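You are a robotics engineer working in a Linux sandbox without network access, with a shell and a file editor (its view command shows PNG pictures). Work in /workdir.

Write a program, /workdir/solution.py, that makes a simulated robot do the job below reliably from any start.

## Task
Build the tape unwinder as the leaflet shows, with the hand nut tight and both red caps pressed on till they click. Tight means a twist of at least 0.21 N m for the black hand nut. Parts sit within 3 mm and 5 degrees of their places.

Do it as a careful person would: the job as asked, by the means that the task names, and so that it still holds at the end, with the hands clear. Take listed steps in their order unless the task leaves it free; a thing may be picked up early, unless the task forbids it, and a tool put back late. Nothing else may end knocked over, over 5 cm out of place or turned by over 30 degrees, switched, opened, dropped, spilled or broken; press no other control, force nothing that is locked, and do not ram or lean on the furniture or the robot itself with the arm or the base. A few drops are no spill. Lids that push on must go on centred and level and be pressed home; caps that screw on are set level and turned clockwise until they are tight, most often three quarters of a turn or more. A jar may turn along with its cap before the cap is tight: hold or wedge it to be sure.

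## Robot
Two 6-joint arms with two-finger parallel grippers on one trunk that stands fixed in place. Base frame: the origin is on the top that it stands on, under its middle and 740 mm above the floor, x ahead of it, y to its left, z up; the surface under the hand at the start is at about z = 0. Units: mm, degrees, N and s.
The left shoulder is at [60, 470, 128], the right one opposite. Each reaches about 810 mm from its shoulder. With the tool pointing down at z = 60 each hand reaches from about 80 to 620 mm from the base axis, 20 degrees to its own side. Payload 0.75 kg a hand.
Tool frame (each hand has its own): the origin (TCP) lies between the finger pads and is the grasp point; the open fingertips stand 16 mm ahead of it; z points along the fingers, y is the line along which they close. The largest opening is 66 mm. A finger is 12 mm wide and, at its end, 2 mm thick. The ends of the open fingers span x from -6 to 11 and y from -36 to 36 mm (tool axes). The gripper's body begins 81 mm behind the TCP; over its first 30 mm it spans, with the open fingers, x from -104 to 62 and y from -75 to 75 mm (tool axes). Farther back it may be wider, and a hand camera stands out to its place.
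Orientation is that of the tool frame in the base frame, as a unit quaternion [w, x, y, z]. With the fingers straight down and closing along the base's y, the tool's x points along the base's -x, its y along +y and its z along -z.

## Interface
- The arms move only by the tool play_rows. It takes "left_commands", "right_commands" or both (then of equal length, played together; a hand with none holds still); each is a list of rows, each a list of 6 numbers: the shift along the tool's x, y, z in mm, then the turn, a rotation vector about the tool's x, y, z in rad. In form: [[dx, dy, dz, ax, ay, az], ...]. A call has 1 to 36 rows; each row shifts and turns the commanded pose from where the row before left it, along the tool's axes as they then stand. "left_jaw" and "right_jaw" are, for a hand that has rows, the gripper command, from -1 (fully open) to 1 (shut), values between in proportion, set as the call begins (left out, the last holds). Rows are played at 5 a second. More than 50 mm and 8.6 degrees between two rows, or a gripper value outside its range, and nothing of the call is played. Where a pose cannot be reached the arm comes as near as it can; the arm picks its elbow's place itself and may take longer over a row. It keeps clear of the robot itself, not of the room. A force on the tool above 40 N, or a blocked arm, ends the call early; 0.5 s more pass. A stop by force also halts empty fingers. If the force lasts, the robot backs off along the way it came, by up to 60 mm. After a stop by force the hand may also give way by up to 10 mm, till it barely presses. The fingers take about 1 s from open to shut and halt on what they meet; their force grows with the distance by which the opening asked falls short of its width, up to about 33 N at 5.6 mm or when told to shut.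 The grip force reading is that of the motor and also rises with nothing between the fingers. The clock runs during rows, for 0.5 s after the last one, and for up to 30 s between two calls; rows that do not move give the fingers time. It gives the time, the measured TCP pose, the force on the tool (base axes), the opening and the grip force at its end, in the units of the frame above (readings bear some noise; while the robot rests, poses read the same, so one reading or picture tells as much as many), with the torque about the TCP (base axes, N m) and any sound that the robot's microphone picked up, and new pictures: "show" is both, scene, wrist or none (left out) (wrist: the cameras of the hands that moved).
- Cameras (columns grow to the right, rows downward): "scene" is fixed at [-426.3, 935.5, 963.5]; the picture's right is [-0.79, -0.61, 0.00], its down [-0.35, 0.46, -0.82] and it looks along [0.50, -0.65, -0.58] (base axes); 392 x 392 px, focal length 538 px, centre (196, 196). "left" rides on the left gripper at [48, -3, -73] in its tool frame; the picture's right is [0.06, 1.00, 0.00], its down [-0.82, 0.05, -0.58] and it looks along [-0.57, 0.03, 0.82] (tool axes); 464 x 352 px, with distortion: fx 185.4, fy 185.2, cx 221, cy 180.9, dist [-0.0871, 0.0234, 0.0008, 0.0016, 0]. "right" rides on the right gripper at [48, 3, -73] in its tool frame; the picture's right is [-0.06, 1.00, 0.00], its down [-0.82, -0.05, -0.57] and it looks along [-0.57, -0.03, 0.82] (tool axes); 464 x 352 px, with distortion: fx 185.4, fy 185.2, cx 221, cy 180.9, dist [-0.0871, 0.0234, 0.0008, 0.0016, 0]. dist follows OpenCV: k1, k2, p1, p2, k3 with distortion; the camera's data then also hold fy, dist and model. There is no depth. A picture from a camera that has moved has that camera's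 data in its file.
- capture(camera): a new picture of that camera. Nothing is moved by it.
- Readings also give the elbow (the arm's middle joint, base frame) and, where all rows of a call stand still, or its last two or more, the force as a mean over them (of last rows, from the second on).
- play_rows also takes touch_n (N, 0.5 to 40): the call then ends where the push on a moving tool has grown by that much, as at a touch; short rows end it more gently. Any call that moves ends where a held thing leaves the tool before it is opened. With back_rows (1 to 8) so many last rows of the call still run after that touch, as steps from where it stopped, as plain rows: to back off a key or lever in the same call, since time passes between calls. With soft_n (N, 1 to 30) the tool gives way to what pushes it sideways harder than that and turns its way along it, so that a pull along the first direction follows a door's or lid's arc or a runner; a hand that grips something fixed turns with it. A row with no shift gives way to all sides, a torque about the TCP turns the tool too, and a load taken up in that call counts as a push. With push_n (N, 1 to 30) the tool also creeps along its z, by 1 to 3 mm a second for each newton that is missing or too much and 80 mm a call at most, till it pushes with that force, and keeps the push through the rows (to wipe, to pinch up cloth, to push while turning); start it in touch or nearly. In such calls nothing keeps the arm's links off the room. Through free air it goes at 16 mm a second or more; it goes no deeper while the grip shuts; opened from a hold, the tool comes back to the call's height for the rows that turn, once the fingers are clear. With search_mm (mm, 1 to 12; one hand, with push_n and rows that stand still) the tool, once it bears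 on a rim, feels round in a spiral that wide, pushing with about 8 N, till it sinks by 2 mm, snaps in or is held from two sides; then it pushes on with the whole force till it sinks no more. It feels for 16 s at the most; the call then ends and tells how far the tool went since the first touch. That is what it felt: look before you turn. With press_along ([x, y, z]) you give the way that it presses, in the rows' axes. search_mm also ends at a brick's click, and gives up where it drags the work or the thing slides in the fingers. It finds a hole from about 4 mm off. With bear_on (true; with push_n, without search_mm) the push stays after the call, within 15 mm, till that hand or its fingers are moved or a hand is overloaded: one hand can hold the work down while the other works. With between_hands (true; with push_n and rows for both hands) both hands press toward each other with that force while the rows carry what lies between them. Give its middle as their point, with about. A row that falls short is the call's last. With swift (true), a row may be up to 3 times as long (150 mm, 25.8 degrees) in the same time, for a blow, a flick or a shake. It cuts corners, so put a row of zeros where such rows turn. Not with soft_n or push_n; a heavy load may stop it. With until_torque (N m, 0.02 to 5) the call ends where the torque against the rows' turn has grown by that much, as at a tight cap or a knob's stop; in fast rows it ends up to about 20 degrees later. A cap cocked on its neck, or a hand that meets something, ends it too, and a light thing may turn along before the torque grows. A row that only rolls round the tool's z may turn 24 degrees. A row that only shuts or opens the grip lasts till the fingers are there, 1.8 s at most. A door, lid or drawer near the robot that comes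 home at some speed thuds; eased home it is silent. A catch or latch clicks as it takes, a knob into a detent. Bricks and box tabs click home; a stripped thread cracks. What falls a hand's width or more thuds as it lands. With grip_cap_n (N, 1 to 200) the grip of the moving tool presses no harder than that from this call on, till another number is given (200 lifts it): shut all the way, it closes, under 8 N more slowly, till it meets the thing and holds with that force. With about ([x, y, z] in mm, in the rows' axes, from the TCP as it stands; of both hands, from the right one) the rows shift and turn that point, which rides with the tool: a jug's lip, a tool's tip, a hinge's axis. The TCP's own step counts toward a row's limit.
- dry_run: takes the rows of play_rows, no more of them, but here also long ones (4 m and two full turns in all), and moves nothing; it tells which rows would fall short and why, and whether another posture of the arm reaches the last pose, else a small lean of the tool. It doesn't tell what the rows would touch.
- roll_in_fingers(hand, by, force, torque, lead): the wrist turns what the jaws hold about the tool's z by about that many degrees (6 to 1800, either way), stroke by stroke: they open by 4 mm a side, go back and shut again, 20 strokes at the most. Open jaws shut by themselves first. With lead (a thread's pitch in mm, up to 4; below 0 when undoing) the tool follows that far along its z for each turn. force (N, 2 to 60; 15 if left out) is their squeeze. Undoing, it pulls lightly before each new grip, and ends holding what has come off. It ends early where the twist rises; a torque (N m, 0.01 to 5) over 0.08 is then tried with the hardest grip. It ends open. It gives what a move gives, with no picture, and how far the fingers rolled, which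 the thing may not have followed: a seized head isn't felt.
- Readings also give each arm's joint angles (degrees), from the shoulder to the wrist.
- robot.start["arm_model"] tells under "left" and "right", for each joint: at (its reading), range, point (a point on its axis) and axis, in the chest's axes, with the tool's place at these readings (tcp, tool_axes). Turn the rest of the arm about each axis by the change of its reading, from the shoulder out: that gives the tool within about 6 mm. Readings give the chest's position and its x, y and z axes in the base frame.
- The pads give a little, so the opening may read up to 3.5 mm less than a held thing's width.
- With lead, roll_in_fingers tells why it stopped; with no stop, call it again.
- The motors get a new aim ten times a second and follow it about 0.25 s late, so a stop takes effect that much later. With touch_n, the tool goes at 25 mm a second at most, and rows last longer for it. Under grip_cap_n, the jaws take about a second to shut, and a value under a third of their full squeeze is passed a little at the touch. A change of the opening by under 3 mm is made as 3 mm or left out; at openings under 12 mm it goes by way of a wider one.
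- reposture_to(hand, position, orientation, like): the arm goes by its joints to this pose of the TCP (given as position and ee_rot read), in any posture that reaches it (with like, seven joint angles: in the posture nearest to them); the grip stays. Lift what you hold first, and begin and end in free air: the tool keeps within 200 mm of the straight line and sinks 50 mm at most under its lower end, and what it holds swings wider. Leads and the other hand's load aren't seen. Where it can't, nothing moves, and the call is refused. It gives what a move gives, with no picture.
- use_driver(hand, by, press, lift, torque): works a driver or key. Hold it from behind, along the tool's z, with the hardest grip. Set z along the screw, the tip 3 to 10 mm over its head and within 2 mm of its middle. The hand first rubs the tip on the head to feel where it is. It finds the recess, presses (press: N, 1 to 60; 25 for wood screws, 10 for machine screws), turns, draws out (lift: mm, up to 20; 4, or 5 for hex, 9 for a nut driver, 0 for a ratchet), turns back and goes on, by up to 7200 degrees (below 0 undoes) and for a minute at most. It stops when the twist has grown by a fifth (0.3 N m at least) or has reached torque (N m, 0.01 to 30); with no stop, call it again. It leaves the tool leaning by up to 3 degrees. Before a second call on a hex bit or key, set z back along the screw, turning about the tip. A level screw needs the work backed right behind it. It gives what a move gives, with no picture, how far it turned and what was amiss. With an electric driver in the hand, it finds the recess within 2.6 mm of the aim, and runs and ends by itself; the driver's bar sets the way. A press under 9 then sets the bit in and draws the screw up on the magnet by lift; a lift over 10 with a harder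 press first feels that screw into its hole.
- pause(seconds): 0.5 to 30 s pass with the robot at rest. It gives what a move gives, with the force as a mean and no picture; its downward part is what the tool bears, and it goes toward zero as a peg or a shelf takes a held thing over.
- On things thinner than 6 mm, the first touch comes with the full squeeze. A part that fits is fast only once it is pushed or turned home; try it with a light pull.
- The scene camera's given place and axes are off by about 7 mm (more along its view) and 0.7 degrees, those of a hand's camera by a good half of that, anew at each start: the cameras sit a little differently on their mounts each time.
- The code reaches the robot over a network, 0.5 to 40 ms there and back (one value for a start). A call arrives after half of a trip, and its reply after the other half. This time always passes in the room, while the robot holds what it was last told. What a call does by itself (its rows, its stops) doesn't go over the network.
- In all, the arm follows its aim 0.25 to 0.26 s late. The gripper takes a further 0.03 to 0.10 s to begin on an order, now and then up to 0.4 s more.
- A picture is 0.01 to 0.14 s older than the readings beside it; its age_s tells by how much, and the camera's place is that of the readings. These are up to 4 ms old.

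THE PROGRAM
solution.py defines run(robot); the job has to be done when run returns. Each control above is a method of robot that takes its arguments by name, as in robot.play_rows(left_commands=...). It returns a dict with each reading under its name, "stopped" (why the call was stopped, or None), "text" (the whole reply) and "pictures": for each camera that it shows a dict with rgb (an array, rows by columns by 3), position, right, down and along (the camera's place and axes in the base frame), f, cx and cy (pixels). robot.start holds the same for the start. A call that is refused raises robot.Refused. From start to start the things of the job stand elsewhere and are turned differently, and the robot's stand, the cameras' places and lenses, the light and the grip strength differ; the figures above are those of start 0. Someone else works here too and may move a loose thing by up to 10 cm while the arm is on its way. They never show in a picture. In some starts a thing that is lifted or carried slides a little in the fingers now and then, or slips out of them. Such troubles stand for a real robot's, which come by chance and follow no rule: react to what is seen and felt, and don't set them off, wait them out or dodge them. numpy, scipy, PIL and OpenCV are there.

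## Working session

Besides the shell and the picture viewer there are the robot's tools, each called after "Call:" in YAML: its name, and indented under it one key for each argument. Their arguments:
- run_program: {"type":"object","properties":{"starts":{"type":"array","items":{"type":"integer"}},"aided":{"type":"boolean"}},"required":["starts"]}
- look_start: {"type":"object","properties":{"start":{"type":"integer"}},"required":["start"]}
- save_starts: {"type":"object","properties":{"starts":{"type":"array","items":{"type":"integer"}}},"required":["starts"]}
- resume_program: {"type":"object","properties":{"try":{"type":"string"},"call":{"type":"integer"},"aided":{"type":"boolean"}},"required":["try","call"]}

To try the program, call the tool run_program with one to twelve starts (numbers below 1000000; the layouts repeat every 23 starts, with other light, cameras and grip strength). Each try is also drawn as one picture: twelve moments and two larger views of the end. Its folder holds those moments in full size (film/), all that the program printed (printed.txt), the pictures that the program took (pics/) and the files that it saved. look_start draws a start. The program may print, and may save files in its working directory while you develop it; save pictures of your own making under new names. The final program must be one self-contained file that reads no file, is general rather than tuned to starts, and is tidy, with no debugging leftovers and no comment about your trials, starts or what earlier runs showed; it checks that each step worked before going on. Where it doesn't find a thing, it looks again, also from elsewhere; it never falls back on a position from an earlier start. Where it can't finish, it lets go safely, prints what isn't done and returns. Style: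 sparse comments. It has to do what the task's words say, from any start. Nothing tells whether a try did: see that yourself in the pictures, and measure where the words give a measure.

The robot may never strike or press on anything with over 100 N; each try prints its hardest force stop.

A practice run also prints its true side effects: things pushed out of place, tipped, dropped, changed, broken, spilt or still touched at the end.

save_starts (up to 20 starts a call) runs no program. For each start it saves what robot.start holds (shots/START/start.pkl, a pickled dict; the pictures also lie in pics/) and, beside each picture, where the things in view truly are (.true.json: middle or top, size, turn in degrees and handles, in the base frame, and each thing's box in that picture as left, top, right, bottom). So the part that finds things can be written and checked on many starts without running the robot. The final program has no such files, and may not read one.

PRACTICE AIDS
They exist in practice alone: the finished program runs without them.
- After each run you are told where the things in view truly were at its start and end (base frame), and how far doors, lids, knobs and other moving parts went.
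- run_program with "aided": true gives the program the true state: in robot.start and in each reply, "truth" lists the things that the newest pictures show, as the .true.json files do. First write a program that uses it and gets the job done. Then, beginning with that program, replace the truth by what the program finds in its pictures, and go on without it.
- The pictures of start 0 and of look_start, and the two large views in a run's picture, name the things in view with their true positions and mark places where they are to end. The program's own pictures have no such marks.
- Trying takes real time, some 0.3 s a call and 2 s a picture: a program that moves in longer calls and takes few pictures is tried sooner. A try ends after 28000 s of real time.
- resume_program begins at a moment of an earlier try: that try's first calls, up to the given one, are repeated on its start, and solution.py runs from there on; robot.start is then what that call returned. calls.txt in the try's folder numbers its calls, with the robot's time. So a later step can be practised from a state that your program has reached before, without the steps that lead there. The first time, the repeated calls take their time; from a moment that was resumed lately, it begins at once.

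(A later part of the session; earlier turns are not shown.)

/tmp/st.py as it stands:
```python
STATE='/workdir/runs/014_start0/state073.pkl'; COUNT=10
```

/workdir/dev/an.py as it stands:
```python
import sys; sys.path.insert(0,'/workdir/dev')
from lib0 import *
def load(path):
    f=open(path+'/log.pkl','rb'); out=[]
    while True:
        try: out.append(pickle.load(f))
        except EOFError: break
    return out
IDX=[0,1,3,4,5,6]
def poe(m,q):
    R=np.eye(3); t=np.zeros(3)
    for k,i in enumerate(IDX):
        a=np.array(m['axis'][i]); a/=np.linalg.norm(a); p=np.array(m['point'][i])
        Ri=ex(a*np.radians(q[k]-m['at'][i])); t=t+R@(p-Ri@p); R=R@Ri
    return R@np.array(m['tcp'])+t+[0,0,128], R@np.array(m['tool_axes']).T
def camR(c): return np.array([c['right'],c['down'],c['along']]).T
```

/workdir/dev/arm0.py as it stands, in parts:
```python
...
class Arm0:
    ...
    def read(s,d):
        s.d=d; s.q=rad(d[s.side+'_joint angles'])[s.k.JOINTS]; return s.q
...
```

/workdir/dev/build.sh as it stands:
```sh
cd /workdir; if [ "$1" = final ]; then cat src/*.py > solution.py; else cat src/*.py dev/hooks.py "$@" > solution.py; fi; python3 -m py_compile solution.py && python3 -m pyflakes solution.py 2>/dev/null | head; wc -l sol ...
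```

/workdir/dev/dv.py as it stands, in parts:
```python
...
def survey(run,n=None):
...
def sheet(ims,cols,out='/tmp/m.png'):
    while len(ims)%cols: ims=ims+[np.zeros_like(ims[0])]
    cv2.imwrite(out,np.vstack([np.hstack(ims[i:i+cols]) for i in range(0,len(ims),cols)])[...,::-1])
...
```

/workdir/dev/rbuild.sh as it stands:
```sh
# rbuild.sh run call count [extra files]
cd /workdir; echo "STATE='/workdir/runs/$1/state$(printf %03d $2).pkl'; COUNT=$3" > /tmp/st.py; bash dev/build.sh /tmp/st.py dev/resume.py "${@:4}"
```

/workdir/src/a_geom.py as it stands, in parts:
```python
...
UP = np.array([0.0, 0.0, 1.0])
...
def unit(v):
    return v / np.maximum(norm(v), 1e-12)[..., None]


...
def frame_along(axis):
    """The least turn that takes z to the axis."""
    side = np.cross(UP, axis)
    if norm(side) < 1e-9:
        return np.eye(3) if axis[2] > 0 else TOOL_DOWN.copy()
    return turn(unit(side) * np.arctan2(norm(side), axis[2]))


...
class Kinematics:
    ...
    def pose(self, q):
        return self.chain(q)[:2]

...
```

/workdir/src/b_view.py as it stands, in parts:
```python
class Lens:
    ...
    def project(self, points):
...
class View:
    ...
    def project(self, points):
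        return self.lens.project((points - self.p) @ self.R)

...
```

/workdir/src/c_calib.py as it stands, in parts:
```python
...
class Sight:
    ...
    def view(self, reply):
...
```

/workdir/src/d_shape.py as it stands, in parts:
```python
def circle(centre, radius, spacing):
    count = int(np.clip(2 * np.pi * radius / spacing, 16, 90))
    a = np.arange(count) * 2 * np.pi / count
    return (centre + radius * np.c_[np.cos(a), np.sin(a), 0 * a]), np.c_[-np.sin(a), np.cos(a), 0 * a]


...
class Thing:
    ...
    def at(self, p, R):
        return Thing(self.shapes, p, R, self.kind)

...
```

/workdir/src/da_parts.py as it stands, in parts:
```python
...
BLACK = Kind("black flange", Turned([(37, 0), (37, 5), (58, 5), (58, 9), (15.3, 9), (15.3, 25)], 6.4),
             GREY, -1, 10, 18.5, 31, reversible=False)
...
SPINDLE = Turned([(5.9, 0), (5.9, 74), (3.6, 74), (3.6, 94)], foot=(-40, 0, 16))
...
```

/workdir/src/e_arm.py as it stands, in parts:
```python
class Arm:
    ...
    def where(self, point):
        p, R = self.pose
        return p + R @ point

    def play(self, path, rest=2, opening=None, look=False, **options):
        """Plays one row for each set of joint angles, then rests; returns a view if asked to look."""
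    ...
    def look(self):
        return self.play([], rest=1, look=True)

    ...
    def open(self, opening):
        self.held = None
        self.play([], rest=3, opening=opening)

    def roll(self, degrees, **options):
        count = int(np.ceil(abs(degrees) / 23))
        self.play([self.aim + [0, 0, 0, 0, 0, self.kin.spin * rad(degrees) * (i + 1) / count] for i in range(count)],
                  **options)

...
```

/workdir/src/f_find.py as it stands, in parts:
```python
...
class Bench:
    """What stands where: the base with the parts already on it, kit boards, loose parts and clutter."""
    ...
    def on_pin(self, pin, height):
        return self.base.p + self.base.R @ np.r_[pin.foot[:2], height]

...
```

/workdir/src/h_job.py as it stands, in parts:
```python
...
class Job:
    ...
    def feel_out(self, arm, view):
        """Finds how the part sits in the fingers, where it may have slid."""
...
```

```bash
cd /workdir; awk '$1>=140 && $1<=309' runs/016_start53/log.txt | cut -c1-250 | grep -v ' base True' | head -75; sed -n '233,238p' runs/016_start53/calls.txt | cut -c1-300
```

```text
 140   inspect (array([-0.01, -0.45,  0.04]), 'tilt 0.3 score 0.76') [([280.0, 81.0, 47.0], 0)]
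 140  ===== black flange t=385 real=447 cpu=57
 144    search *0.70 [ 546.71 -276.62   11.13] tilt 0.0 [([544.0, -278.0, 13.0], 0)]
 144   pick right cost 2.1 hold pitch 15 tool tilt 15 hold [ 6.79  0.   28.87] goal [279.83  82.95  57.  ]
 146    settle 1 miss [ 0.21  0.14 -0.6 ] 0.1
 150    lower gap -1.0: 12(0.6,-0.3)f4 4(-0.0,-0.4)f4 -1(0.1,-0.2)f4
 152    hold [ 5.86 -0.07 27.3 ] [-0.25  0.   -0.97] moved [-0.42 -0.08 -0.22] 0.5 score 0.37>0.51 [([539.0, -279.0, 22.0], 2)]
 152   width 30.9
 154     hold [ 5.76 -0.1  27.28] [-0.25  0.   -0.97] moved [-0.1  -0.03 -0.02] 0.2 score 0.59>0.61 [([281.0, 83.0, 153.0], 3)]
 164     settle 10 miss [ 0.13 -0.06  1.88] 0.3
 165     hold [ 5.77 -0.09 27.26] [-0.25  0.   -0.97] moved [ 0.01  0.01 -0.02] 0.1 score 0.61>0.61 [([279.0, 82.0, 128.0], 0)]
 170    lower gap 33.5: 48(-0.4,-0.5)f3 42(0.1,0.4)f2 34(0.2,-0.0)f2 34(0.2,-0.0)f6 34(0.6,0.3)f12
 171    hold [ 6.21 -0.03 27.07] [-0.28 -0.   -0.96] moved [ 0.45  0.05 -0.19] 1.6 score 0.39>0.59 [([280.0, 82.0, 103.0], 1)]
 174     hold [ 6.22 -0.04 27.07] [-0.28 -0.   -0.96] moved [ 0.01 -0.01  0.  ] 0.1 score 0.61>0.61 [([279.0, 81.0, 138.0], 1)]
 180     settle 6 miss [ 0.05 -0.13  2.25] 0.3
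 181     hold [ 6.2  -0.04 27.11] [-0.27  0.   -0.96] moved [-0.02  0.01  0.04] 0.1 score 0.61>0.61 [([279.0, 82.0, 129.0], 0)]
 187    lower gap 34.1: 51(-0.3,-0.9)f2 47(0.2,0.3)f2 39(0.0,0.2)f2 34(0.1,-0.1)f5 34(0.2,-0.0)f10 34(0.4,0.2)f14
 188    hold [ 6.56 -0.   26.97] [-0.3  -0.   -0.96] moved [ 0.36  0.04 -0.14] 1.3 score 0.47>0.61 [([280.0, 82.0, 103.0], 0)]
 191     hold [ 6.53 -0.01 26.98] [-0.3  -0.   -0.96] moved [-0.03 -0.01  0.01] 0.0 score 0.60>0.61 [([280.0, 81.0, 137.0], 0)]
 194     settle 3 miss [-0.18  0.1  -0.28] 0.3
 195     hold [ 6.53 -0.02 27.02] [-0.29 -0.   -0.96] moved [-0.   -0.01  0.04] 0.1 score 0.61>0.61 [([279.0, 83.0, 126.0], 0)]
 200    lower gap 34.4: 49(0.1,0.8)f3 41(0.2,0.4)f3 35(0.2,0.7)f6 35(0.3,0.6)f12 34(0.2,0.3)f16
 201    hold [ 6.58 -0.01 27.01] [-0.3  -0.   -0.96] moved [ 0.05  0.01 -0.01] 0.1 score 0.59>0.60 [([280.0, 83.0, 104.0], 1)]
 204     hold [ 6.57 -0.02 27.03] [-0.3  -0.   -0.96] moved [-0.01 -0.01  0.02] 0.0 score 0.61>0.61 [([280.0, 81.0, 140.0], 0)]
 209     settle 5 miss [-0.28  0.23  0.5 ] 0.2
 210     hold [ 6.54 -0.02 27.05] [-0.29 -0.   -0.96] moved [-0.02 -0.01  0.03] 0.1 score 0.62>0.62 [([278.0, 83.0, 127.0], 0)]
 215    lower gap 34.4: 50(-0.3,0.6)f2 41(-0.2,-0.0)f2 34(-0.2,-0.4)f2 34(0.0,0.1)f9 34(0.0,0.2)f14
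 216    hold [ 6.64 -0.04 27.02] [-0.3  -0.   -0.95] moved [ 0.1  -0.01 -0.03] 0.2 score 0.60>0.61 [([279.0, 83.0, 104.0], 1)]
 219     hold [ 6.6  -0.05 27.02] [-0.3   0.   -0.95] moved [-0.04 -0.01  0.  ] 0.0 score 0.62>0.62 [([279.0, 81.0, 135.0], 0)]
 222     settle 3 miss [0.   0.07 0.89] 0.1
 223     hold [ 6.6  -0.05 27.02] [-0.3  -0.   -0.96] moved [-0.01  0.    0.01] 0.1 score 0.61>0.61 [([280.0, 82.0, 127.0], 0)]
 228    lower gap 34.0: 49(0.9,-0.2)f3 42(0.8,-0.4)f2 36(1.4,-0.7)f2 34(0.9,-0.3)f12 34(1.0,-0.2)f16
 229    hold [ 6.68 -0.04 27.  ] [-0.3  -0.   -0.95] moved [ 0.09  0.01 -0.03] 0.3 score 0.60>0.61 [([280.0, 82.0, 103.0], 1)]
 231    TROUBLE in put_on the black flange does not go on
 233    hold [ 6.77  0.01 27.01] [-0.3  -0.   -0.95] moved [0.09 0.05 0.01] 0.1 score 0.52>0.54 [([120.0, -317.0, 60.0], 1)]
 234     STOPPED stopped in row 10 (right hand): the force on the tool passed its limit at 42 N (the readings are from after the stop); the commanded pose is now the measured one
 235     STOPPED stopped in row 10 (right hand): the force on the tool passed its limit at 40 N (the readings are from after the stop); the commanded pose is now the measured one
 236     STOPPED stopped in row 6 (right hand): the force on the tool passed its limit at 40 N (the readings are from after the stop); the commanded pose is now the measured one
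 236     TROUBLE in settle the black flange slipped out of the fingers
 239   inspect None [([123.0, -309.0, 13.0], 0)]
 239    TROUBLE in locate the black flange was not found
 260    search *0.62 [ 124.85 -308.85   11.23] tilt 0.0 [([123.0, -309.0, 13.0], 0)]
 260    search collar*0.61 nut*0.73 roller*0.62 roller*0.46 roller0.29 roller0.28 roller0.30 roller0.30 roller0.17 roller0.22 roller0.20 cap*0.42 cap*0.64 cap0.38
 260   survey: base [276.17  42.17  -0.01] -95.6 boards 2; black flange [ 125 -309   11] 0; hand nut [411 -45   9] 0; red cap [ 257 -278   16] 0; guide roller [ 425 -129   16] 0; spacer collar [458 216  15] 0; guide roller [ 154 -198   13] 89; red ca
 263   inspect None [([123.0, -309.0, 13.0], 0)]
 267    search 0.15 *0.70 [  39.07 -268.11   11.74] tilt 0.0 [([37.0, -268.0, 13.0], 0)]
 271    search *0.68 [  39.34 -268.24   11.41] tilt 0.0 [([37.0, -268.0, 13.0], 0)]
 271   pick right cost 2.1 hold pitch 15 tool tilt 15 hold [ 6.79  0.   28.87] goal [279.86  82.5   57.  ]
 274    settle 2 miss [-0.35  0.15 -0.4 ] 0.4
 278    lower gap -0.3: 12(-0.4,-0.2)f5 3(0.2,-0.5)f3 -0(-0.1,0.3)f5
 280    hold [ 6.51  0.03 27.85] [-0.26 -0.   -0.97] moved [-0.17 -0.02 -0.2 ] 0.4 score 0.53>0.56 [([38.0, -273.0, 37.0], 1)]
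 280   width 30.9
 282     hold [ 6.49  0.03 27.8 ] [-0.26 -0.   -0.97] moved [-0.02 -0.01 -0.05] 0.1 score 0.62>0.62 [([279.0, 83.0, 147.0], 1)]
 293     settle 11 miss [-0.2  -0.39  0.61] 0.1
 294     hold [ 6.49  0.02 27.79] [-0.26 -0.   -0.97] moved [ 0.   -0.01 -0.01] 0.0 score 0.62>0.62 [([279.0, 82.0, 127.0], 0)]
 303    lower gap 0.6: 50(0.3,0.2)f2 41(0.3,-0.2)f2 33(0.1,-0.4)f2 27(0.3,-0.3)f1 19(0.4,0.0)f2 14(0.5,-0.2)f2 9(0.5,-0.1)f4 3(-0.0,0.2)f4 1(-0.2,0.2)f5
 309   inspect (array([-0.08,  0.2 , -1.13]), 'tilt 0.1 score 0.53') [([279.0, 81.0, 70.0], 0)]
 309  ===== spacer collar t=840 real=1088 cpu=115
233 585.5 s play_rows
234 588.0 s play_rows
235 590.4 s play_rows
236 592.1 s play_rows
237 597.5 s play_rows
238 601.8 s play_rows
```

```bash
cd /workdir; cat > dev/calls.py <<'E'
import sys; sys.path.insert(0,'/workdir/dev')
from an import load
import numpy as np
from scipy.spatial.transform import Rotation
np.set_printoptions(precision=1,suppress=True,linewidth=200)
L=load('/workdir/runs/'+sys.argv[1])
for i in range(int(sys.argv[2]),int(sys.argv[3])+1):
    n,k,d=L[i]; s='left' if 'left_commands' in k else 'right'; R=Rotation.from_quat(np.roll(d[s+'_ee_rot'],-1)).as_matrix()
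    print(i,s[0],len(k[s+'_commands']),{a:b for a,b in k.items() if 'commands' not in a and a!='show'},np.array(d[s+'_position']),'z',R[:,2].round(2).tolist(),'x',R[:,0].round(2).tolist(),'F',np.array(d.get(s+'_mean force',d[s+'_wrist_force'])),'M',d[s+'_moment'],'w',d[s+'_grip_width'],'q',np.array(d[s+'_joint angles'])[[0,1,3,4,5,6]].round(),(d['stopped'] or '')[:int(sys.argv[4]) if len(sys.argv)>4 else 0])
E
python3 dev/calls.py 016_start53 231 237; python3 dev/calls.py 016_start58 444 451
```

```text
231 r 5 {} [280.8  75.4 152.5] z [0.11, 0.26, -0.96] x [-0.55, -0.79, -0.28] F [ -6.2 -15.9  -5.3] M [0.25, -0.05, 0.01] w 30.9 q [68. 38. 48. -0. 77. 13.] 
232 r 31 {} [ 116.7 -322.5   72.8] z [0.27, -0.08, -0.96] x [-0.9, 0.34, -0.28] F [0.5 0.8 3.4] M [-0.22, 0.0, -0.08] w 30.9 q [ 89. -29. 150. -17.  64. 117.] 
233 r 1 {} [ 116.7 -322.6   72.7] z [0.27, -0.08, -0.96] x [-0.9, 0.34, -0.28] F [0.  0.4 3.3] M [-0.2, 0.02, -0.07] w 30.9 q [ 89. -29. 150. -17.  64. 117.] 
234 r 10 {} [ 115.2 -320.2   46.6] z [0.26, -0.08, -0.96] x [-0.91, 0.3, -0.27] F [-5.5 -7.3 39.6] M [-0.12, 0.31, -0.03] w 33.7 q [ 89. -24. 153. -18.  57. 118.] 
235 r 10 {} [ 115.7 -319.4   47.3] z [0.27, -0.08, -0.96] x [-0.9, 0.34, -0.28] F [-4.8 -7.6 39.4] M [0.04, 0.21, 0.0] w 33.3 q [ 89. -24. 153. -18.  57. 120.] 
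236 r 10 {} [ 113.3 -319.4   52. ] z [0.26, -0.08, -0.96] x [-0.9, 0.33, -0.27] F [-0.3  1.4  0.1] M [0.11, -0.05, 0.13] w 0.0 q [ 89. -25. 152. -18.  59. 119.] 
237 r 22 {} [ 315.6 -467.3  256.2] z [-0.03, 0.04, -1.0] x [-1.0, 0.09, 0.03] F [-5.5 -0.3 -4.9] M [-0.14, -0.08, -0.02] w 0.0 q [ -1. -18. 104.   2.  96.   4.] 
444 r 18 {'right_jaw': -1.0} [ 210.7 -351.3   76.1] z [0.06, -0.05, -1.0] x [0.54, -0.84, 0.08] F [ 0.2 -0.2  3.7] M [-0.16, 0.21, -0.07] w 66.0 q [ 43. -24. 144.  -6.  60. -77.] 
445 r 20 {'right_jaw': -1.0} [ 156.8 -304.1   73.4] z [0.08, -0.04, -1.0] x [-0.99, 0.1, -0.08] F [1.7 2.4 2. ] M [-0.05, 0.08, -0.05] w 66.0 q [ 65. -24. 145.  -6.  59.  74.] 
446 r 36 {'right_jaw': -0.030303030303030276} [ 182.  -301.   223.2] z [0.71, -0.03, -0.71] x [0.71, -0.01, 0.71] F [-1.2  0.2  3.3] M [-0.17, 0.08, -0.19] w 33.9 q [ 96. -35. 133. -44.  90. -79.] 
447 r 10 {'right_jaw': -0.030303030303030276} [ 176.  -292.5   56.7] z [0.67, 0.01, -0.74] x [0.74, 0.05, 0.67] F [-0.8  0.9  3.5] M [-0.15, -0.13, -0.2] w 33.9 q [ 96. -15. 154. -52.  58. -51.] 
448 r 10 {} [ 176.9 -294.1   40.9] z [0.67, 0.02, -0.74] x [0.74, 0.06, 0.67] F [-2.6  1.8  6.8] M [-0.51, 0.09, -0.47] w 33.9 q [ 96. -11. 156. -55.  55. -47.] 
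449 r 1 {} [ 176.9 -294.1   40.9] z [0.67, 0.02, -0.74] x [0.74, 0.06, 0.67] F [-2.3  1.4  7.6] M [-0.54, 0.1, -0.49] w 33.9 q [ 96. -11. 156. -55.  55. -47.] 
450 r 8 {} [ 174.8 -293.6   34.9] z [0.68, 0.02, -0.74] x [0.73, 0.11, 0.67] F [-9.8 -1.9 29. ] M [-1.84, 1.2, -0.88] w 33.9 q [ 97.  -9. 156. -56.  54. -47.] 
451 r 20 {'right_jaw': -1.0} [ 209.6 -353.    74. ] z [0.04, -0.02, -1.0] x [0.53, -0.85, 0.04] F [ 0.8 -0.3  3.8] M [-0.25, 0.15, 0.03] w 66.0 q [ 41. -25. 145.  -3.  59. -80.] 
```

View /workdir/runs/016_start53/film.png

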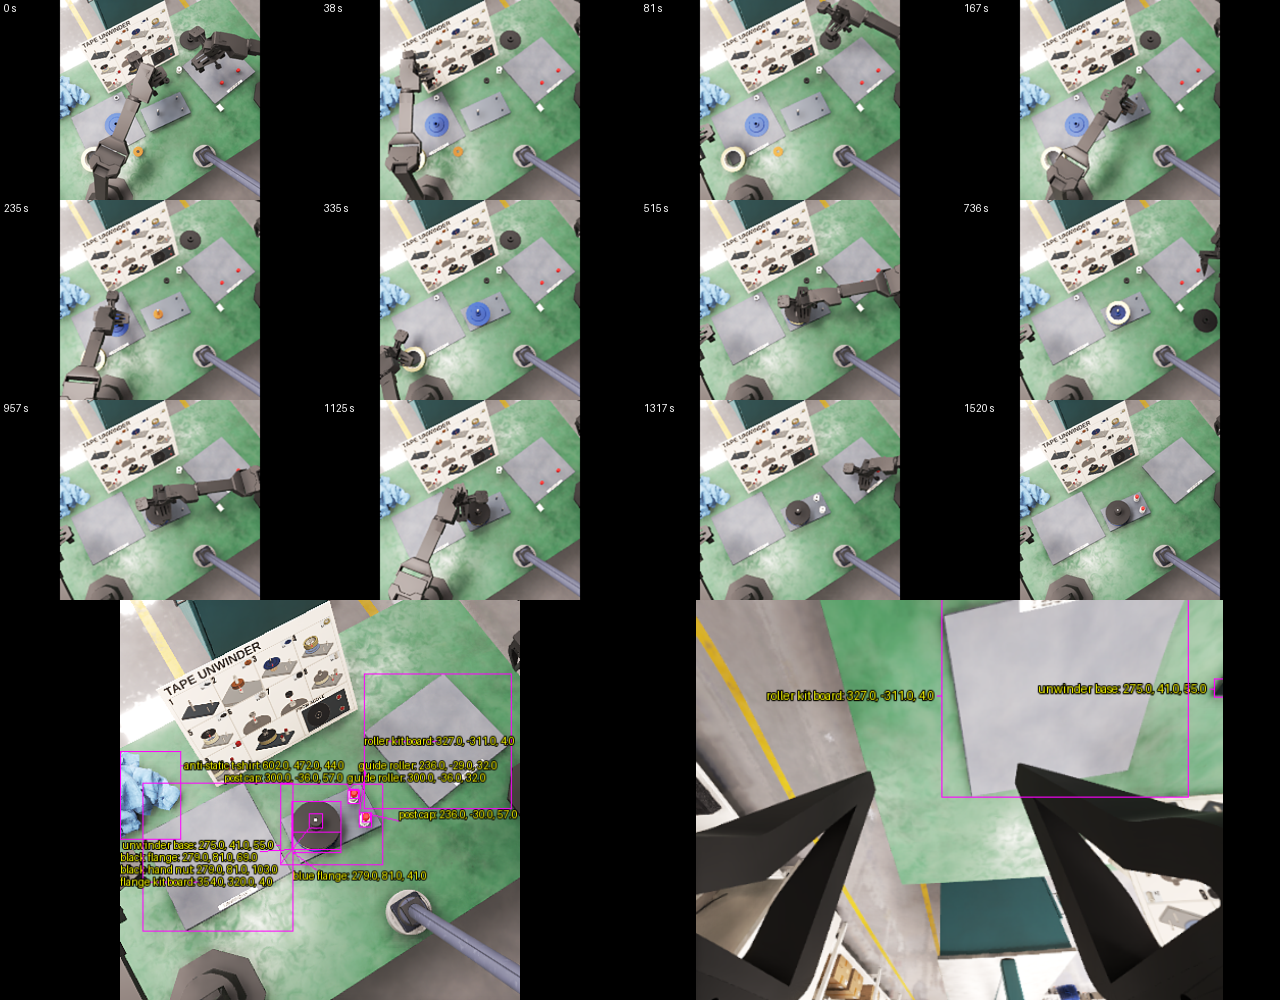

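```bash
cd /workdir; cat > /tmp/a.py <<'E'
exec(open('/workdir/dev/dv.py').read())
S,V,C,truth=survey('/workdir/runs/016_start53'); B=Bench(C)
L=load('/workdir/runs/016_start53')
ims=[]
P=np.vstack([circle(np.array([60,-470,z]),r,4)[0] for r,z in ((72,60),(100,0),(120,0))]+[circle(np.array([120,-317,0]),58,4)[0]])
vs=sorted(V,key=lambda v:-unit(np.array([90,-400,20])-v.p)@v.R[:,2])[:3]+[S[1].view(L[i][2]) for i in (233,264,265)]
for v in vs:
    im=cv2.resize((255*(v.rgb/255)**.6).astype(np.uint8),None,fx=1.15,fy=1.15,interpolation=cv2.INTER_CUBIC)
    for u in v.project(P[((P-v.p)@v.R[:,2]>30)]): cv2.circle(im,tuple(((u*1.15)*16).astype(int)),12,(255,0,255),-1,cv2.LINE_AA,4)
    ims.append(im[::-1,::-1])
sheet(ims,3)
print(np.degrees(S[1].kin.limits))
E
python3 /tmp/a.py; ls runs/016_start53/film runs/016_start58/film
```

```text
runs/016_start53/film:
00_0s.png
01_38s.png
02_81s.png
03_167s.png
04_235s.png
05_335s.png
06_515s.png
07_736s.png
08_957s.png
09_1125s.png
10_1317s.png
11_1520s.png

runs/016_start58/film:
00_0s.png
01_47s.png
02_120s.png
03_194s.png
04_306s.png
05_479s.png
06_668s.png
07_921s.png
08_1136s.png
09_1415s.png
10_1656s.png
11_2016s.pngTraceback (most recent call last):
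  File "/tmp/a.py", line 6, in <module>
    vs=sorted(V,key=lambda v:-unit(np.array([90,-400,20])-v.p)@v.R[:,2])[:3]+[S[1].view(L[i][2]) for i in (233,264,265)]
                                                                              ~~~~~~~~~^^^^^^^^^
  File "/workdir/src/c_calib.py", line 54, in view
    picture = reply["pictures"][self.side]
              ~~~~~~~~~~~~~~~~~^^^^^^^^^^^
KeyError: 'right'
```

View /tmp/m.png

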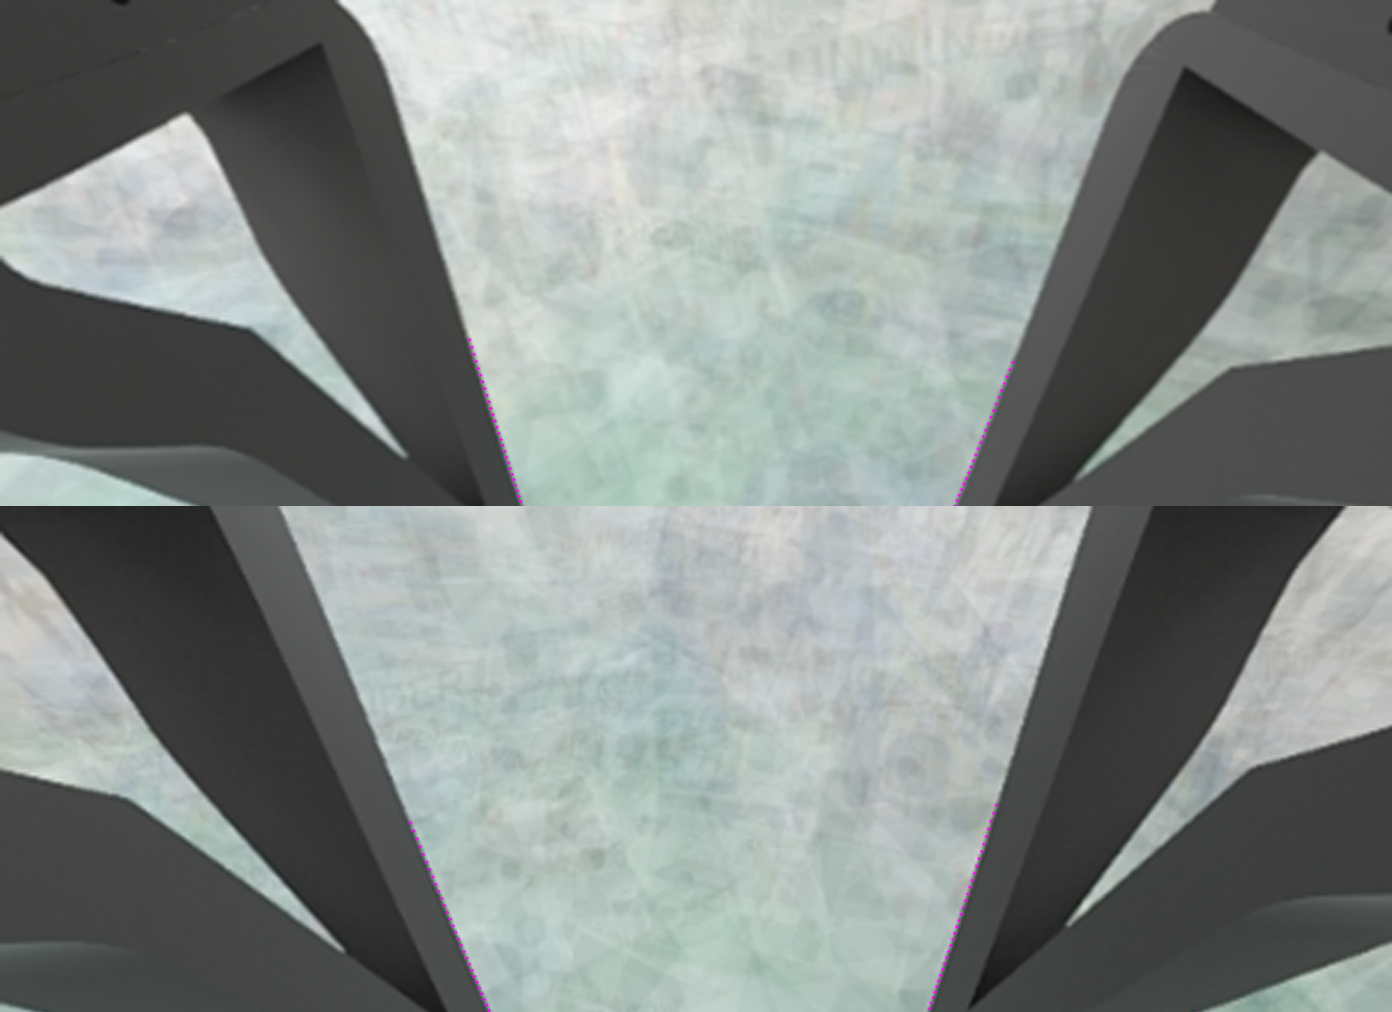

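```bash
cd /workdir; sed -i 's/(233,264,265)/(233,265,267)/' /tmp/a.py; python3 /tmp/a.py
```

```text
[[-175.  175.]
 [-104.   70.]
 [   2.  178.]
 [-175.  175.]
 [-105.  126.]
 [-175.  175.]]
```

View /tmp/m.png

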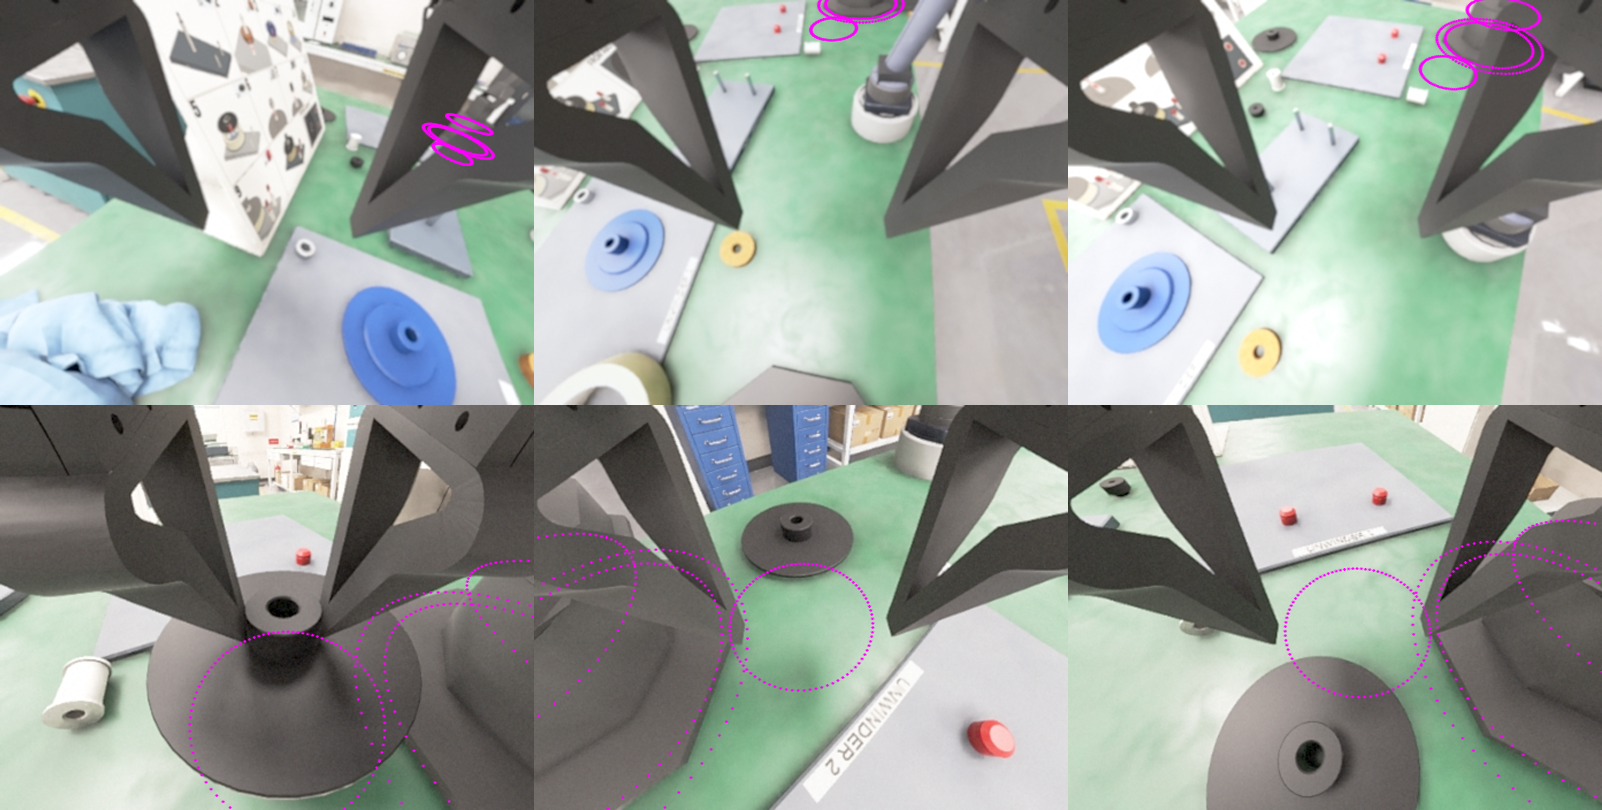

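```bash
cd /workdir; awk '$1>=442 && $1<=752' runs/016_start58/log.txt | cut -c1-220 | grep -v ' base True' | grep -v TROUBLE | head -64; python3 dev/calls.py 016_start58 462 468 | cut -c1-220;  python3 dev/calls.py 016_start58 518 524 | cut -c1-220
```

```text
 442   inspect (array([-0.53, -0.13,  0.59]), 'tilt 1.1 score 0.63') [([185.0, -312.0, 9.0], 90), ([301.0, 15.0, 57.0], 0)]
 442  ===== red cap t=1178 real=1593 cpu=129
 445    search 0.45 *0.45 [ 184.87 -308.48    8.97] tilt 91.4 [([185.0, -312.0, 9.0], 90), ([301.0, 15.0, 57.0], 0)]
 445   pick right cost 6.0 hold pitch 52 tool tilt 39 hold [10.27  0.   17.46] goal [237.75  22.61  50.  ]
 448    settle 1 miss [ 0.95 -0.19 -0.08] 0.6
 450    lower gap 14.3: 14(-0.7,0.1)f29
 452    search 0.43 *0.43 [ 185.06 -308.76    8.84] tilt 91.5 [([185.0, -312.0, 9.0], 90), ([301.0, 15.0, 57.0], 0)]
 452   pick right cost 6.2 hold pitch 40 tool tilt 52 hold [-4.75  0.   19.04] goal [237.75  22.61  50.  ]
 465    settle 12 miss [-3.21  5.57  7.03] 1.0
 496    lower gap 18.5: 26(-3.2,5.7)f10 26(-3.0,5.5)f8 26(-3.1,5.9)f9 26(-3.1,5.9)f9 26(-3.1,5.9)f9 26(-3.1,6.0)f8 26(-3.1,6.0)f8 26(-3.1,6.1)f8 26(-3.1,6.1)f8 26(-3.1,6.2)f8 26(-3.1,6.1)f7 26(-3.1,6.1)f7 26(-3.1,6.1)f7 
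 498    search 0.44 *0.44 [ 184.67 -308.58    9.23] tilt 92.0 [([185.0, -312.0, 9.0], 90), ([301.0, 15.0, 57.0], 0)]
 498   pick right cost 7.0 hold pitch 52 tool tilt 40 hold [10.27  0.   17.46] goal [237.75  22.61  50.  ]
 504    settle 5 miss [-1.02 -0.2   0.34] 0.4
 506    lower gap 14.9: 15(-1.7,0.4)f26
 508    search *0.43 0.43 [ 185.03 -308.63    8.97] tilt 92.1 [([185.0, -312.0, 9.0], 90), ([301.0, 15.0, 57.0], 0)]
 508   pick right cost 7.2 hold pitch 40 tool tilt 52 hold [-4.75  0.   19.04] goal [237.75  22.61  50.  ]
 521    settle 12 miss [-0.89  2.95  2.67] 0.6
 552    lower gap 4.0: 22(-0.9,2.8)f10 18(-0.2,3.0)f10 16(0.0,2.7)f11 16(-0.1,3.0)f11 14(0.2,3.2)f11 10(0.5,3.4)f6 10(0.4,3.4)f7 9(0.3,3.5)f12 7(0.4,3.8)f10 7(0.4,3.8)f11 5(0.9,3.6)f10 4(0.8,3.7)f10 4(0.8,3.7)f10 4(0.9,3
 554    search *0.44 0.44 [ 184.88 -308.76    9.03] tilt 92.1 [([185.0, -312.0, 9.0], 90), ([301.0, 15.0, 57.0], 0)]
 554   pick right cost 8.0 hold pitch 52 tool tilt 40 hold [10.27  0.   17.46] goal [237.75  22.61  50.  ]
 557    settle 2 miss [ 0.08 -0.09  0.6 ] 0.6
 559    lower gap 15.4: 15(-1.3,-0.2)f27
 561    search *0.43 0.43 [ 184.8  -308.61    9.07] tilt 92.6 [([185.0, -312.0, 9.0], 90), ([301.0, 15.0, 57.0], 0)]
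 561   pick right cost 8.2 hold pitch 40 tool tilt 53 hold [-4.75  0.   19.04] goal [237.75  22.61  50.  ]
 574    settle 12 miss [-2.05  5.6   7.18] 0.9
 605    lower gap 23.5: 27(-2.2,5.7)f11 27(-2.2,5.7)f10 27(-2.3,5.8)f10 27(-2.3,5.8)f10 27(-2.4,5.8)f9 27(-2.4,5.9)f9 27(-2.4,5.9)f9 25(-2.0,6.4)f10 25(-2.0,6.4)f10 25(-2.0,6.4)f10 25(-2.0,6.3)f10 25(-1.9,6.4)f10 25(-1.9
 607    search 0.44 *0.44 [ 184.87 -308.6     8.52] tilt 91.2 [([185.0, -312.0, 9.0], 90), ([301.0, 15.0, 57.0], 0)]
 607   pick right cost 9.0 hold pitch 52 tool tilt 39 hold [10.27  0.   17.46] goal [237.75  22.61  50.  ]
 612    settle 4 miss [-0.01 -0.38  0.27] 0.6
 614    lower gap 14.6: 15(-1.9,0.4)f29
 616    search *0.45 0.45 [ 184.83 -308.75    9.03] tilt 92.7 [([185.0, -312.0, 9.0], 90), ([301.0, 15.0, 57.0], 0)]
 616   pick right cost 9.2 hold pitch 40 tool tilt 53 hold [-4.75  0.   19.04] goal [237.75  22.61  50.  ]
 629    settle 12 miss [-0.82  3.93  2.37] 0.4
 660    lower gap 4.2: 22(-1.1,3.8)f11 22(-1.1,3.7)f10 19(0.3,4.1)f10 18(0.2,4.0)f11 15(1.1,4.1)f9 15(1.2,4.1)f9 13(1.1,4.3)f11 9(1.2,4.7)f9 7(1.3,4.7)f10 7(1.3,4.7)f10 7(1.3,4.7)f10 7(1.2,4.7)f10 7(1.2,4.8)f10 7(1.3,4.8
 662    search 0.45 *0.45 [ 184.72 -308.7     9.12] tilt 91.8 [([185.0, -312.0, 9.0], 90), ([301.0, 15.0, 57.0], 0)]
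 662   pick right cost 10.0 hold pitch 52 tool tilt 40 hold [10.27  0.   17.46] goal [237.75  22.61  50.  ]
 664    settle 1 miss [ 0.75 -0.2   0.81] 0.3
 666    lower gap 15.6: 16(-1.0,-0.1)f22
 668    search 0.44 *0.44 [ 184.83 -308.72    8.37] tilt 91.1 [([185.0, -312.0, 9.0], 90), ([301.0, 15.0, 57.0], 0)]
 668   pick right cost 10.5 hold pitch 40 tool tilt 51 hold [-4.75  0.   19.04] goal [237.75  22.61  50.  ]
 681    settle 12 miss [-1.47  3.41  2.99] 0.8
 712    lower gap 1.8: 20(-0.9,3.3)f10 20(-0.8,3.2)f10 18(-0.3,3.1)f10 16(0.1,3.1)f11 12(1.1,3.2)f10 12(1.1,3.2)f10 7(0.9,3.6)f5 3(1.5,3.5)f10 2(1.3,3.4)f10 2(1.3,3.5)f10 2(1.3,3.5)f10 2(1.2,3.5)f10 2(1.2,3.5)f10 2(1.2,3
 714    hold [-4.09 -0.38 20.6 ] [ 0.62  0.02 -0.79] moved [-0.46 -0.25 -0.18] 1.2 score 0.26>0.58 [([185.0, -311.0, 33.0], 90), ([301.0, 15.0, 57.0], 0)]
 714   width 16.9
 717     hold [-3.79 -0.22 19.99] [ 0.62  0.01 -0.79] moved [ 0.3   0.16 -0.61] 0.4 score 0.63>0.67 [([226.0, 14.0, 63.0], 5), ([301.0, 15.0, 57.0], 0)]
 729     settle 12 miss [0.08 0.2  0.04] 0.3
 730     hold [-3.68 -0.11 19.64] [ 0.62  0.01 -0.78] moved [ 0.11  0.12 -0.35] 0.6 score 0.73>0.73 [([237.0, 20.0, 71.0], 2), ([301.0, 15.0, 57.0], 0)]
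 732    lower gap 0.5: 3(0.1,-0.1)f6 1(0.2,0.3)f4
 738   inspect (array([-0.37, -0.21,  1.97]), 'tilt 2.0 score 0.62') [([236.0, 20.0, 58.0], 0), ([301.0, 15.0, 57.0], 0)]
 745    settle 6 miss [0.03 0.77 2.2 ] 0.3
 746    lower gap 0.5: 1(0.7,-0.0)f4
 747    HEARD snap
 749   press -> True
 751   inspect (array([-0.19, -0.11,  1.06]), 'tilt 1.1 score 0.62') [([237.0, 20.0, 57.0], 0), ([301.0, 15.0, 57.0], 0)]
 752  END t=2016 real=2459 cpu=202 left 0
462 r 10 {} [ 172.2 -285.7   47.8] z [0.8, 0.05, -0.6] x [-0.59, -0.05, -0.8] F [-7.9 15.6  8.4] M [-1.03, 0.2, -1.5] w 33.9 q [105.  -4. 156. -61.  63. 148.] 
463 r 10 {} [ 172.7 -286.5   48.3] z [0.8, 0.04, -0.6] x [-0.59, -0.06, -0.8] F [-5.2 14.   8.9] M [-1.07, 0.23, -1.47] w 33.9 q [105.  -4. 155. -61.  64. 147.] 
464 r 10 {} [ 171.8 -286.1   47.6] z [0.8, 0.04, -0.59] x [-0.59, -0.06, -0.8] F [-6.1 14.6  6.9] M [-1.04, 0.19, -1.54] w 33.9 q [106.  -4. 156. -61.  64. 147.] 
465 r 10 {} [ 171.1 -285.8   48.8] z [0.8, 0.05, -0.59] x [-0.59, -0.06, -0.8] F [-6.1 12.9  7.8] M [-0.92, 0.17, -1.32] w 33.9 q [106.  -4. 156. -61.  64. 148.] 
466 r 1 {} [ 171.1 -285.9   48.6] z [0.8, 0.05, -0.59] x [-0.59, -0.05, -0.8] F [-5.7 14.   8.9] M [-0.84, 0.09, -1.2] w 33.9 q [106.  -4. 156. -61.  64. 148.] 
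467 r 8 {} [ 171.  -285.7   48.1] z [0.8, 0.05, -0.59] x [-0.59, -0.06, -0.8] F [-5.8 14.7  9.9] M [-1.46, 0.36, -2.07] w 33.9 q [106.  -4. 156. -61.  64. 148.] 
468 r 8 {} [ 171.3 -285.9   47.7] z [0.8, 0.05, -0.6] x [-0.59, -0.05, -0.8] F [-5.8 13.6  8.3] M [-0.87, 0.08, -1.25] w 33.9 q [106.  -4. 156. -61.  63. 148.] 
518 r 10 {} [ 174.6 -288.1   45.2] z [0.81, 0.02, -0.59] x [-0.58, -0.04, -0.81] F [-4.1 14.   9.7] M [-1.04, 0.28, -1.36] w 33.9 q [105.  -2. 155. -61.  64. 149.] 
519 r 10 {} [ 172.6 -287.6   46.5] z [0.81, 0.02, -0.59] x [-0.59, -0.04, -0.81] F [-3.7 14.1 10. ] M [-1.03, 0.49, -1.41] w 33.9 q [105.  -2. 155. -60.  64. 149.] 
520 r 10 {} [ 172.8 -288.3   43.1] z [0.81, 0.02, -0.59] x [-0.59, -0.05, -0.81] F [-5.7 13.5  9.8] M [-1.12, 0.24, -1.47] w 33.9 q [105.  -1. 155. -61.  64. 149.] 
521 r 10 {} [ 173.6 -287.8   44.1] z [0.81, 0.02, -0.59] x [-0.59, -0.04, -0.81] F [-6.  13.7  9.4] M [-1.05, 0.19, -1.44] w 33.9 q [105.  -2. 155. -61.  64. 150.] 
522 r 1 {} [ 173.6 -287.9   44. ] z [0.81, 0.02, -0.59] x [-0.59, -0.04, -0.81] F [-6.  13.7  9.4] M [-1.06, 0.19, -1.54] w 33.9 q [105.  -2. 155. -61.  64. 150.] 
523 r 8 {} [ 173.6 -287.9   43.6] z [0.81, 0.02, -0.59] x [-0.59, -0.04, -0.81] F [-5.8 14.  10.5] M [-1.19, 0.32, -1.56] w 33.9 q [105.  -2. 155. -61.  64. 150.] 
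524 r 8 {} [ 174.  -287.6   38.7] z [0.81, 0.02, -0.59] x [-0.59, -0.05, -0.81] F [-4.3 13.5  9.7] M [-1.09, 0.31, -1.27] w 33.9 q [105.  -0. 155. -62.  63. 150.] 
```

```bash
cd /workdir; cat > /tmp/x.py <<'E'
def _run(robot):
    j=Job(robot); a=j.arms[1]; a.parked=False
    a.held=BLACK.at([6.21,-0.03,27.07],frame_along(unit(np.array([-.28,0,-.96]))))
    def st(n): print(n,round(a.reply['time'],1),a.where(a.held.p)-j.bench.on_pin(SPINDLE,57),a.force,a.reply['text'][:420].split('\n')[0] if n=='s' else '',a.reply['stopped'])
    st('0')
    a.play([],rest=3,push_n=8,search_mm=4,press_along=(-UP@a.pose[1]).tolist()); st('s'); print(a.reply['text'][-700:]); print([k for k in a.reply])
    j.feel_out(a,a.look()); st('look')
E
bash dev/rbuild.sh 016_start53 140 1 /tmp/x.py
```

```text
1664 solution.py
```

Call:
resume_program:
  try: "016_start53"
  call: 170
  aided: true

```text
start 53: the program ran to its end; ended at 469 s after 2 calls; force stops 0; side effects: w flange top is still touched; picture: runs/017_start53/film.png
truly, at the start (base frame, mm): unwinder base middle [275.0, 41.0, 55.0], turned -96.0 degrees; cork brake ring middle [176.0, 252.0, 6.0], turned 148.0 degrees; blue flange middle [340.0, 278.0, 22.0], turned -89.0 degrees; film roll middle [251.0, 442.0, 22.0], turned -74.0 degrees; black flange middle [544.0, -278.0, 13.0], turned -66.0 degrees; spacer collar middle [458.0, 215.0, 14.0], turned 179.0 degrees; guide roller middle [424.0, -130.0, 16.0], turned -55.0 degrees; guide roller middle [152.0, -198.0, 13.0], turned 97.0 degrees; black hand nut middle [410.0, -46.0, 9.0], turned -152.0 degrees; post cap middle [255.0, -279.0, 16.0], turned 98.0 degrees; post cap middle [267.0, -389.0, 16.0], turned -83.0 degrees; roller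 kit board middle [327.0, -311.0, 4.0], turned -83.0 degrees; leaflet middle [600.0, 30.0, 133.0], turned -90.0 degrees; flange kit board middle [354.0, 320.0, 4.0], turned -92.0 degrees
truly, at the end (base frame, mm): unwinder base middle [275.0, 41.0, 55.0], turned -96.0 degrees; blue flange middle [279.0, 81.0, 42.0], turned -120.0 degrees; film roll middle [280.0, 81.0, 47.0], turned -87.0 degrees; black flange middle [280.0, 82.0, 70.0], turned -82.0 degrees; spacer collar middle [458.0, 215.0, 14.0], turned 179.0 degrees; guide roller middle [424.0, -130.0, 16.0], turned -55.0 degrees; guide roller middle [152.0, -198.0, 13.0], turned 97.0 degrees; black hand nut middle [410.0, -46.0, 9.0], turned -152.0 degrees; post cap middle [267.0, -389.0, 16.0], turned -83.0 degrees; flange kit board middle [354.0, 320.0, 4.0], turned -92.0 degrees; leaflet middle [600.0, 30.0, 133.0], turned -90.0 degrees; anti-static t-shirt middle [602.0, 472.0, 44.0], its own corners (two of the hem, then the upper outer ends) [[508.0, 464.0, 4.0], [613.0, 492.0, 2.0], [521.0, 343.0, 12.0], [532.0, 532.0, 1.0]], the middle of its top edge [712.0, 440.0, 5.0], 12% lying open; roller kit board middle [327.0, -311.0, 4.0], turned -83.0 degrees
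0 460.7 [ 0.09 -0.31 33.69] [ 1.13  3.24 12.12]  None
s 467.9 [ 0.31 -0.58  0.13] [-0.16 -0.6   8.64] time: 467.9 stopped in row 3 (right hand): it sank and bears again, or is held from two sides; the commanded pose is now the measured one
 468.9, 432.0]
right_position: [282.2, 76.7, 84.9]
right_ee_rot: [0.101, -0.459, 0.878, 0.088]
right_wrist_force: [0.4, -0.3, 1.4]
right_mean force: [-0.16, -0.6, 8.64]
right_moment: [0.28, -0.02, -0.03]
right_grip_width: 30.9
right_grip_force: 26.0
right_joint angles: [67.8, 40.4, 0.0, 57.3, 0.2, 66.9, 12.5]
right_elbow: [150.9, -248.1, 318.1]
right joints allow a turn about the tool's z of: [160.0, -180.0]
the right tool went since the first touch: [-0.1, -0.5, -33.5]
chest position: [-0.0, -0.0, 127.9]
chest axes: [[1.0, 0.0, 0.0], [0.0, 1.0, 0.0], [0.0, 0.0, 1.0]]
stopped in row 3 (right hand): it sank and bears again, or is held from two sides; the commanded pose is now the measured one
['stopped', 'text', 'time', 'left_position', 'left_ee_rot', 'left_wrist_force', 'left_mean force', 'left_moment', 'left_grip_width', 'left_grip_force', 'left_joint angles', 'left_elbow', 'right_position', 'right_ee_rot', 'right_wrist_force', 'right_mean force', 'right_moment', 'right_grip_width', 'right_grip_force', 'right_joint angles', 'right_elbow', "right joints allow a turn about the tool's z of", 'the right tool went since the first touch', 'chest position', 'chest axes', 'stopped in row 3 (right hand)', 'truth', 'pictures']
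look 468.7 [ 0.2  -0.78  0.16] [ 0.01 -0.29  0.5 ]  None
```

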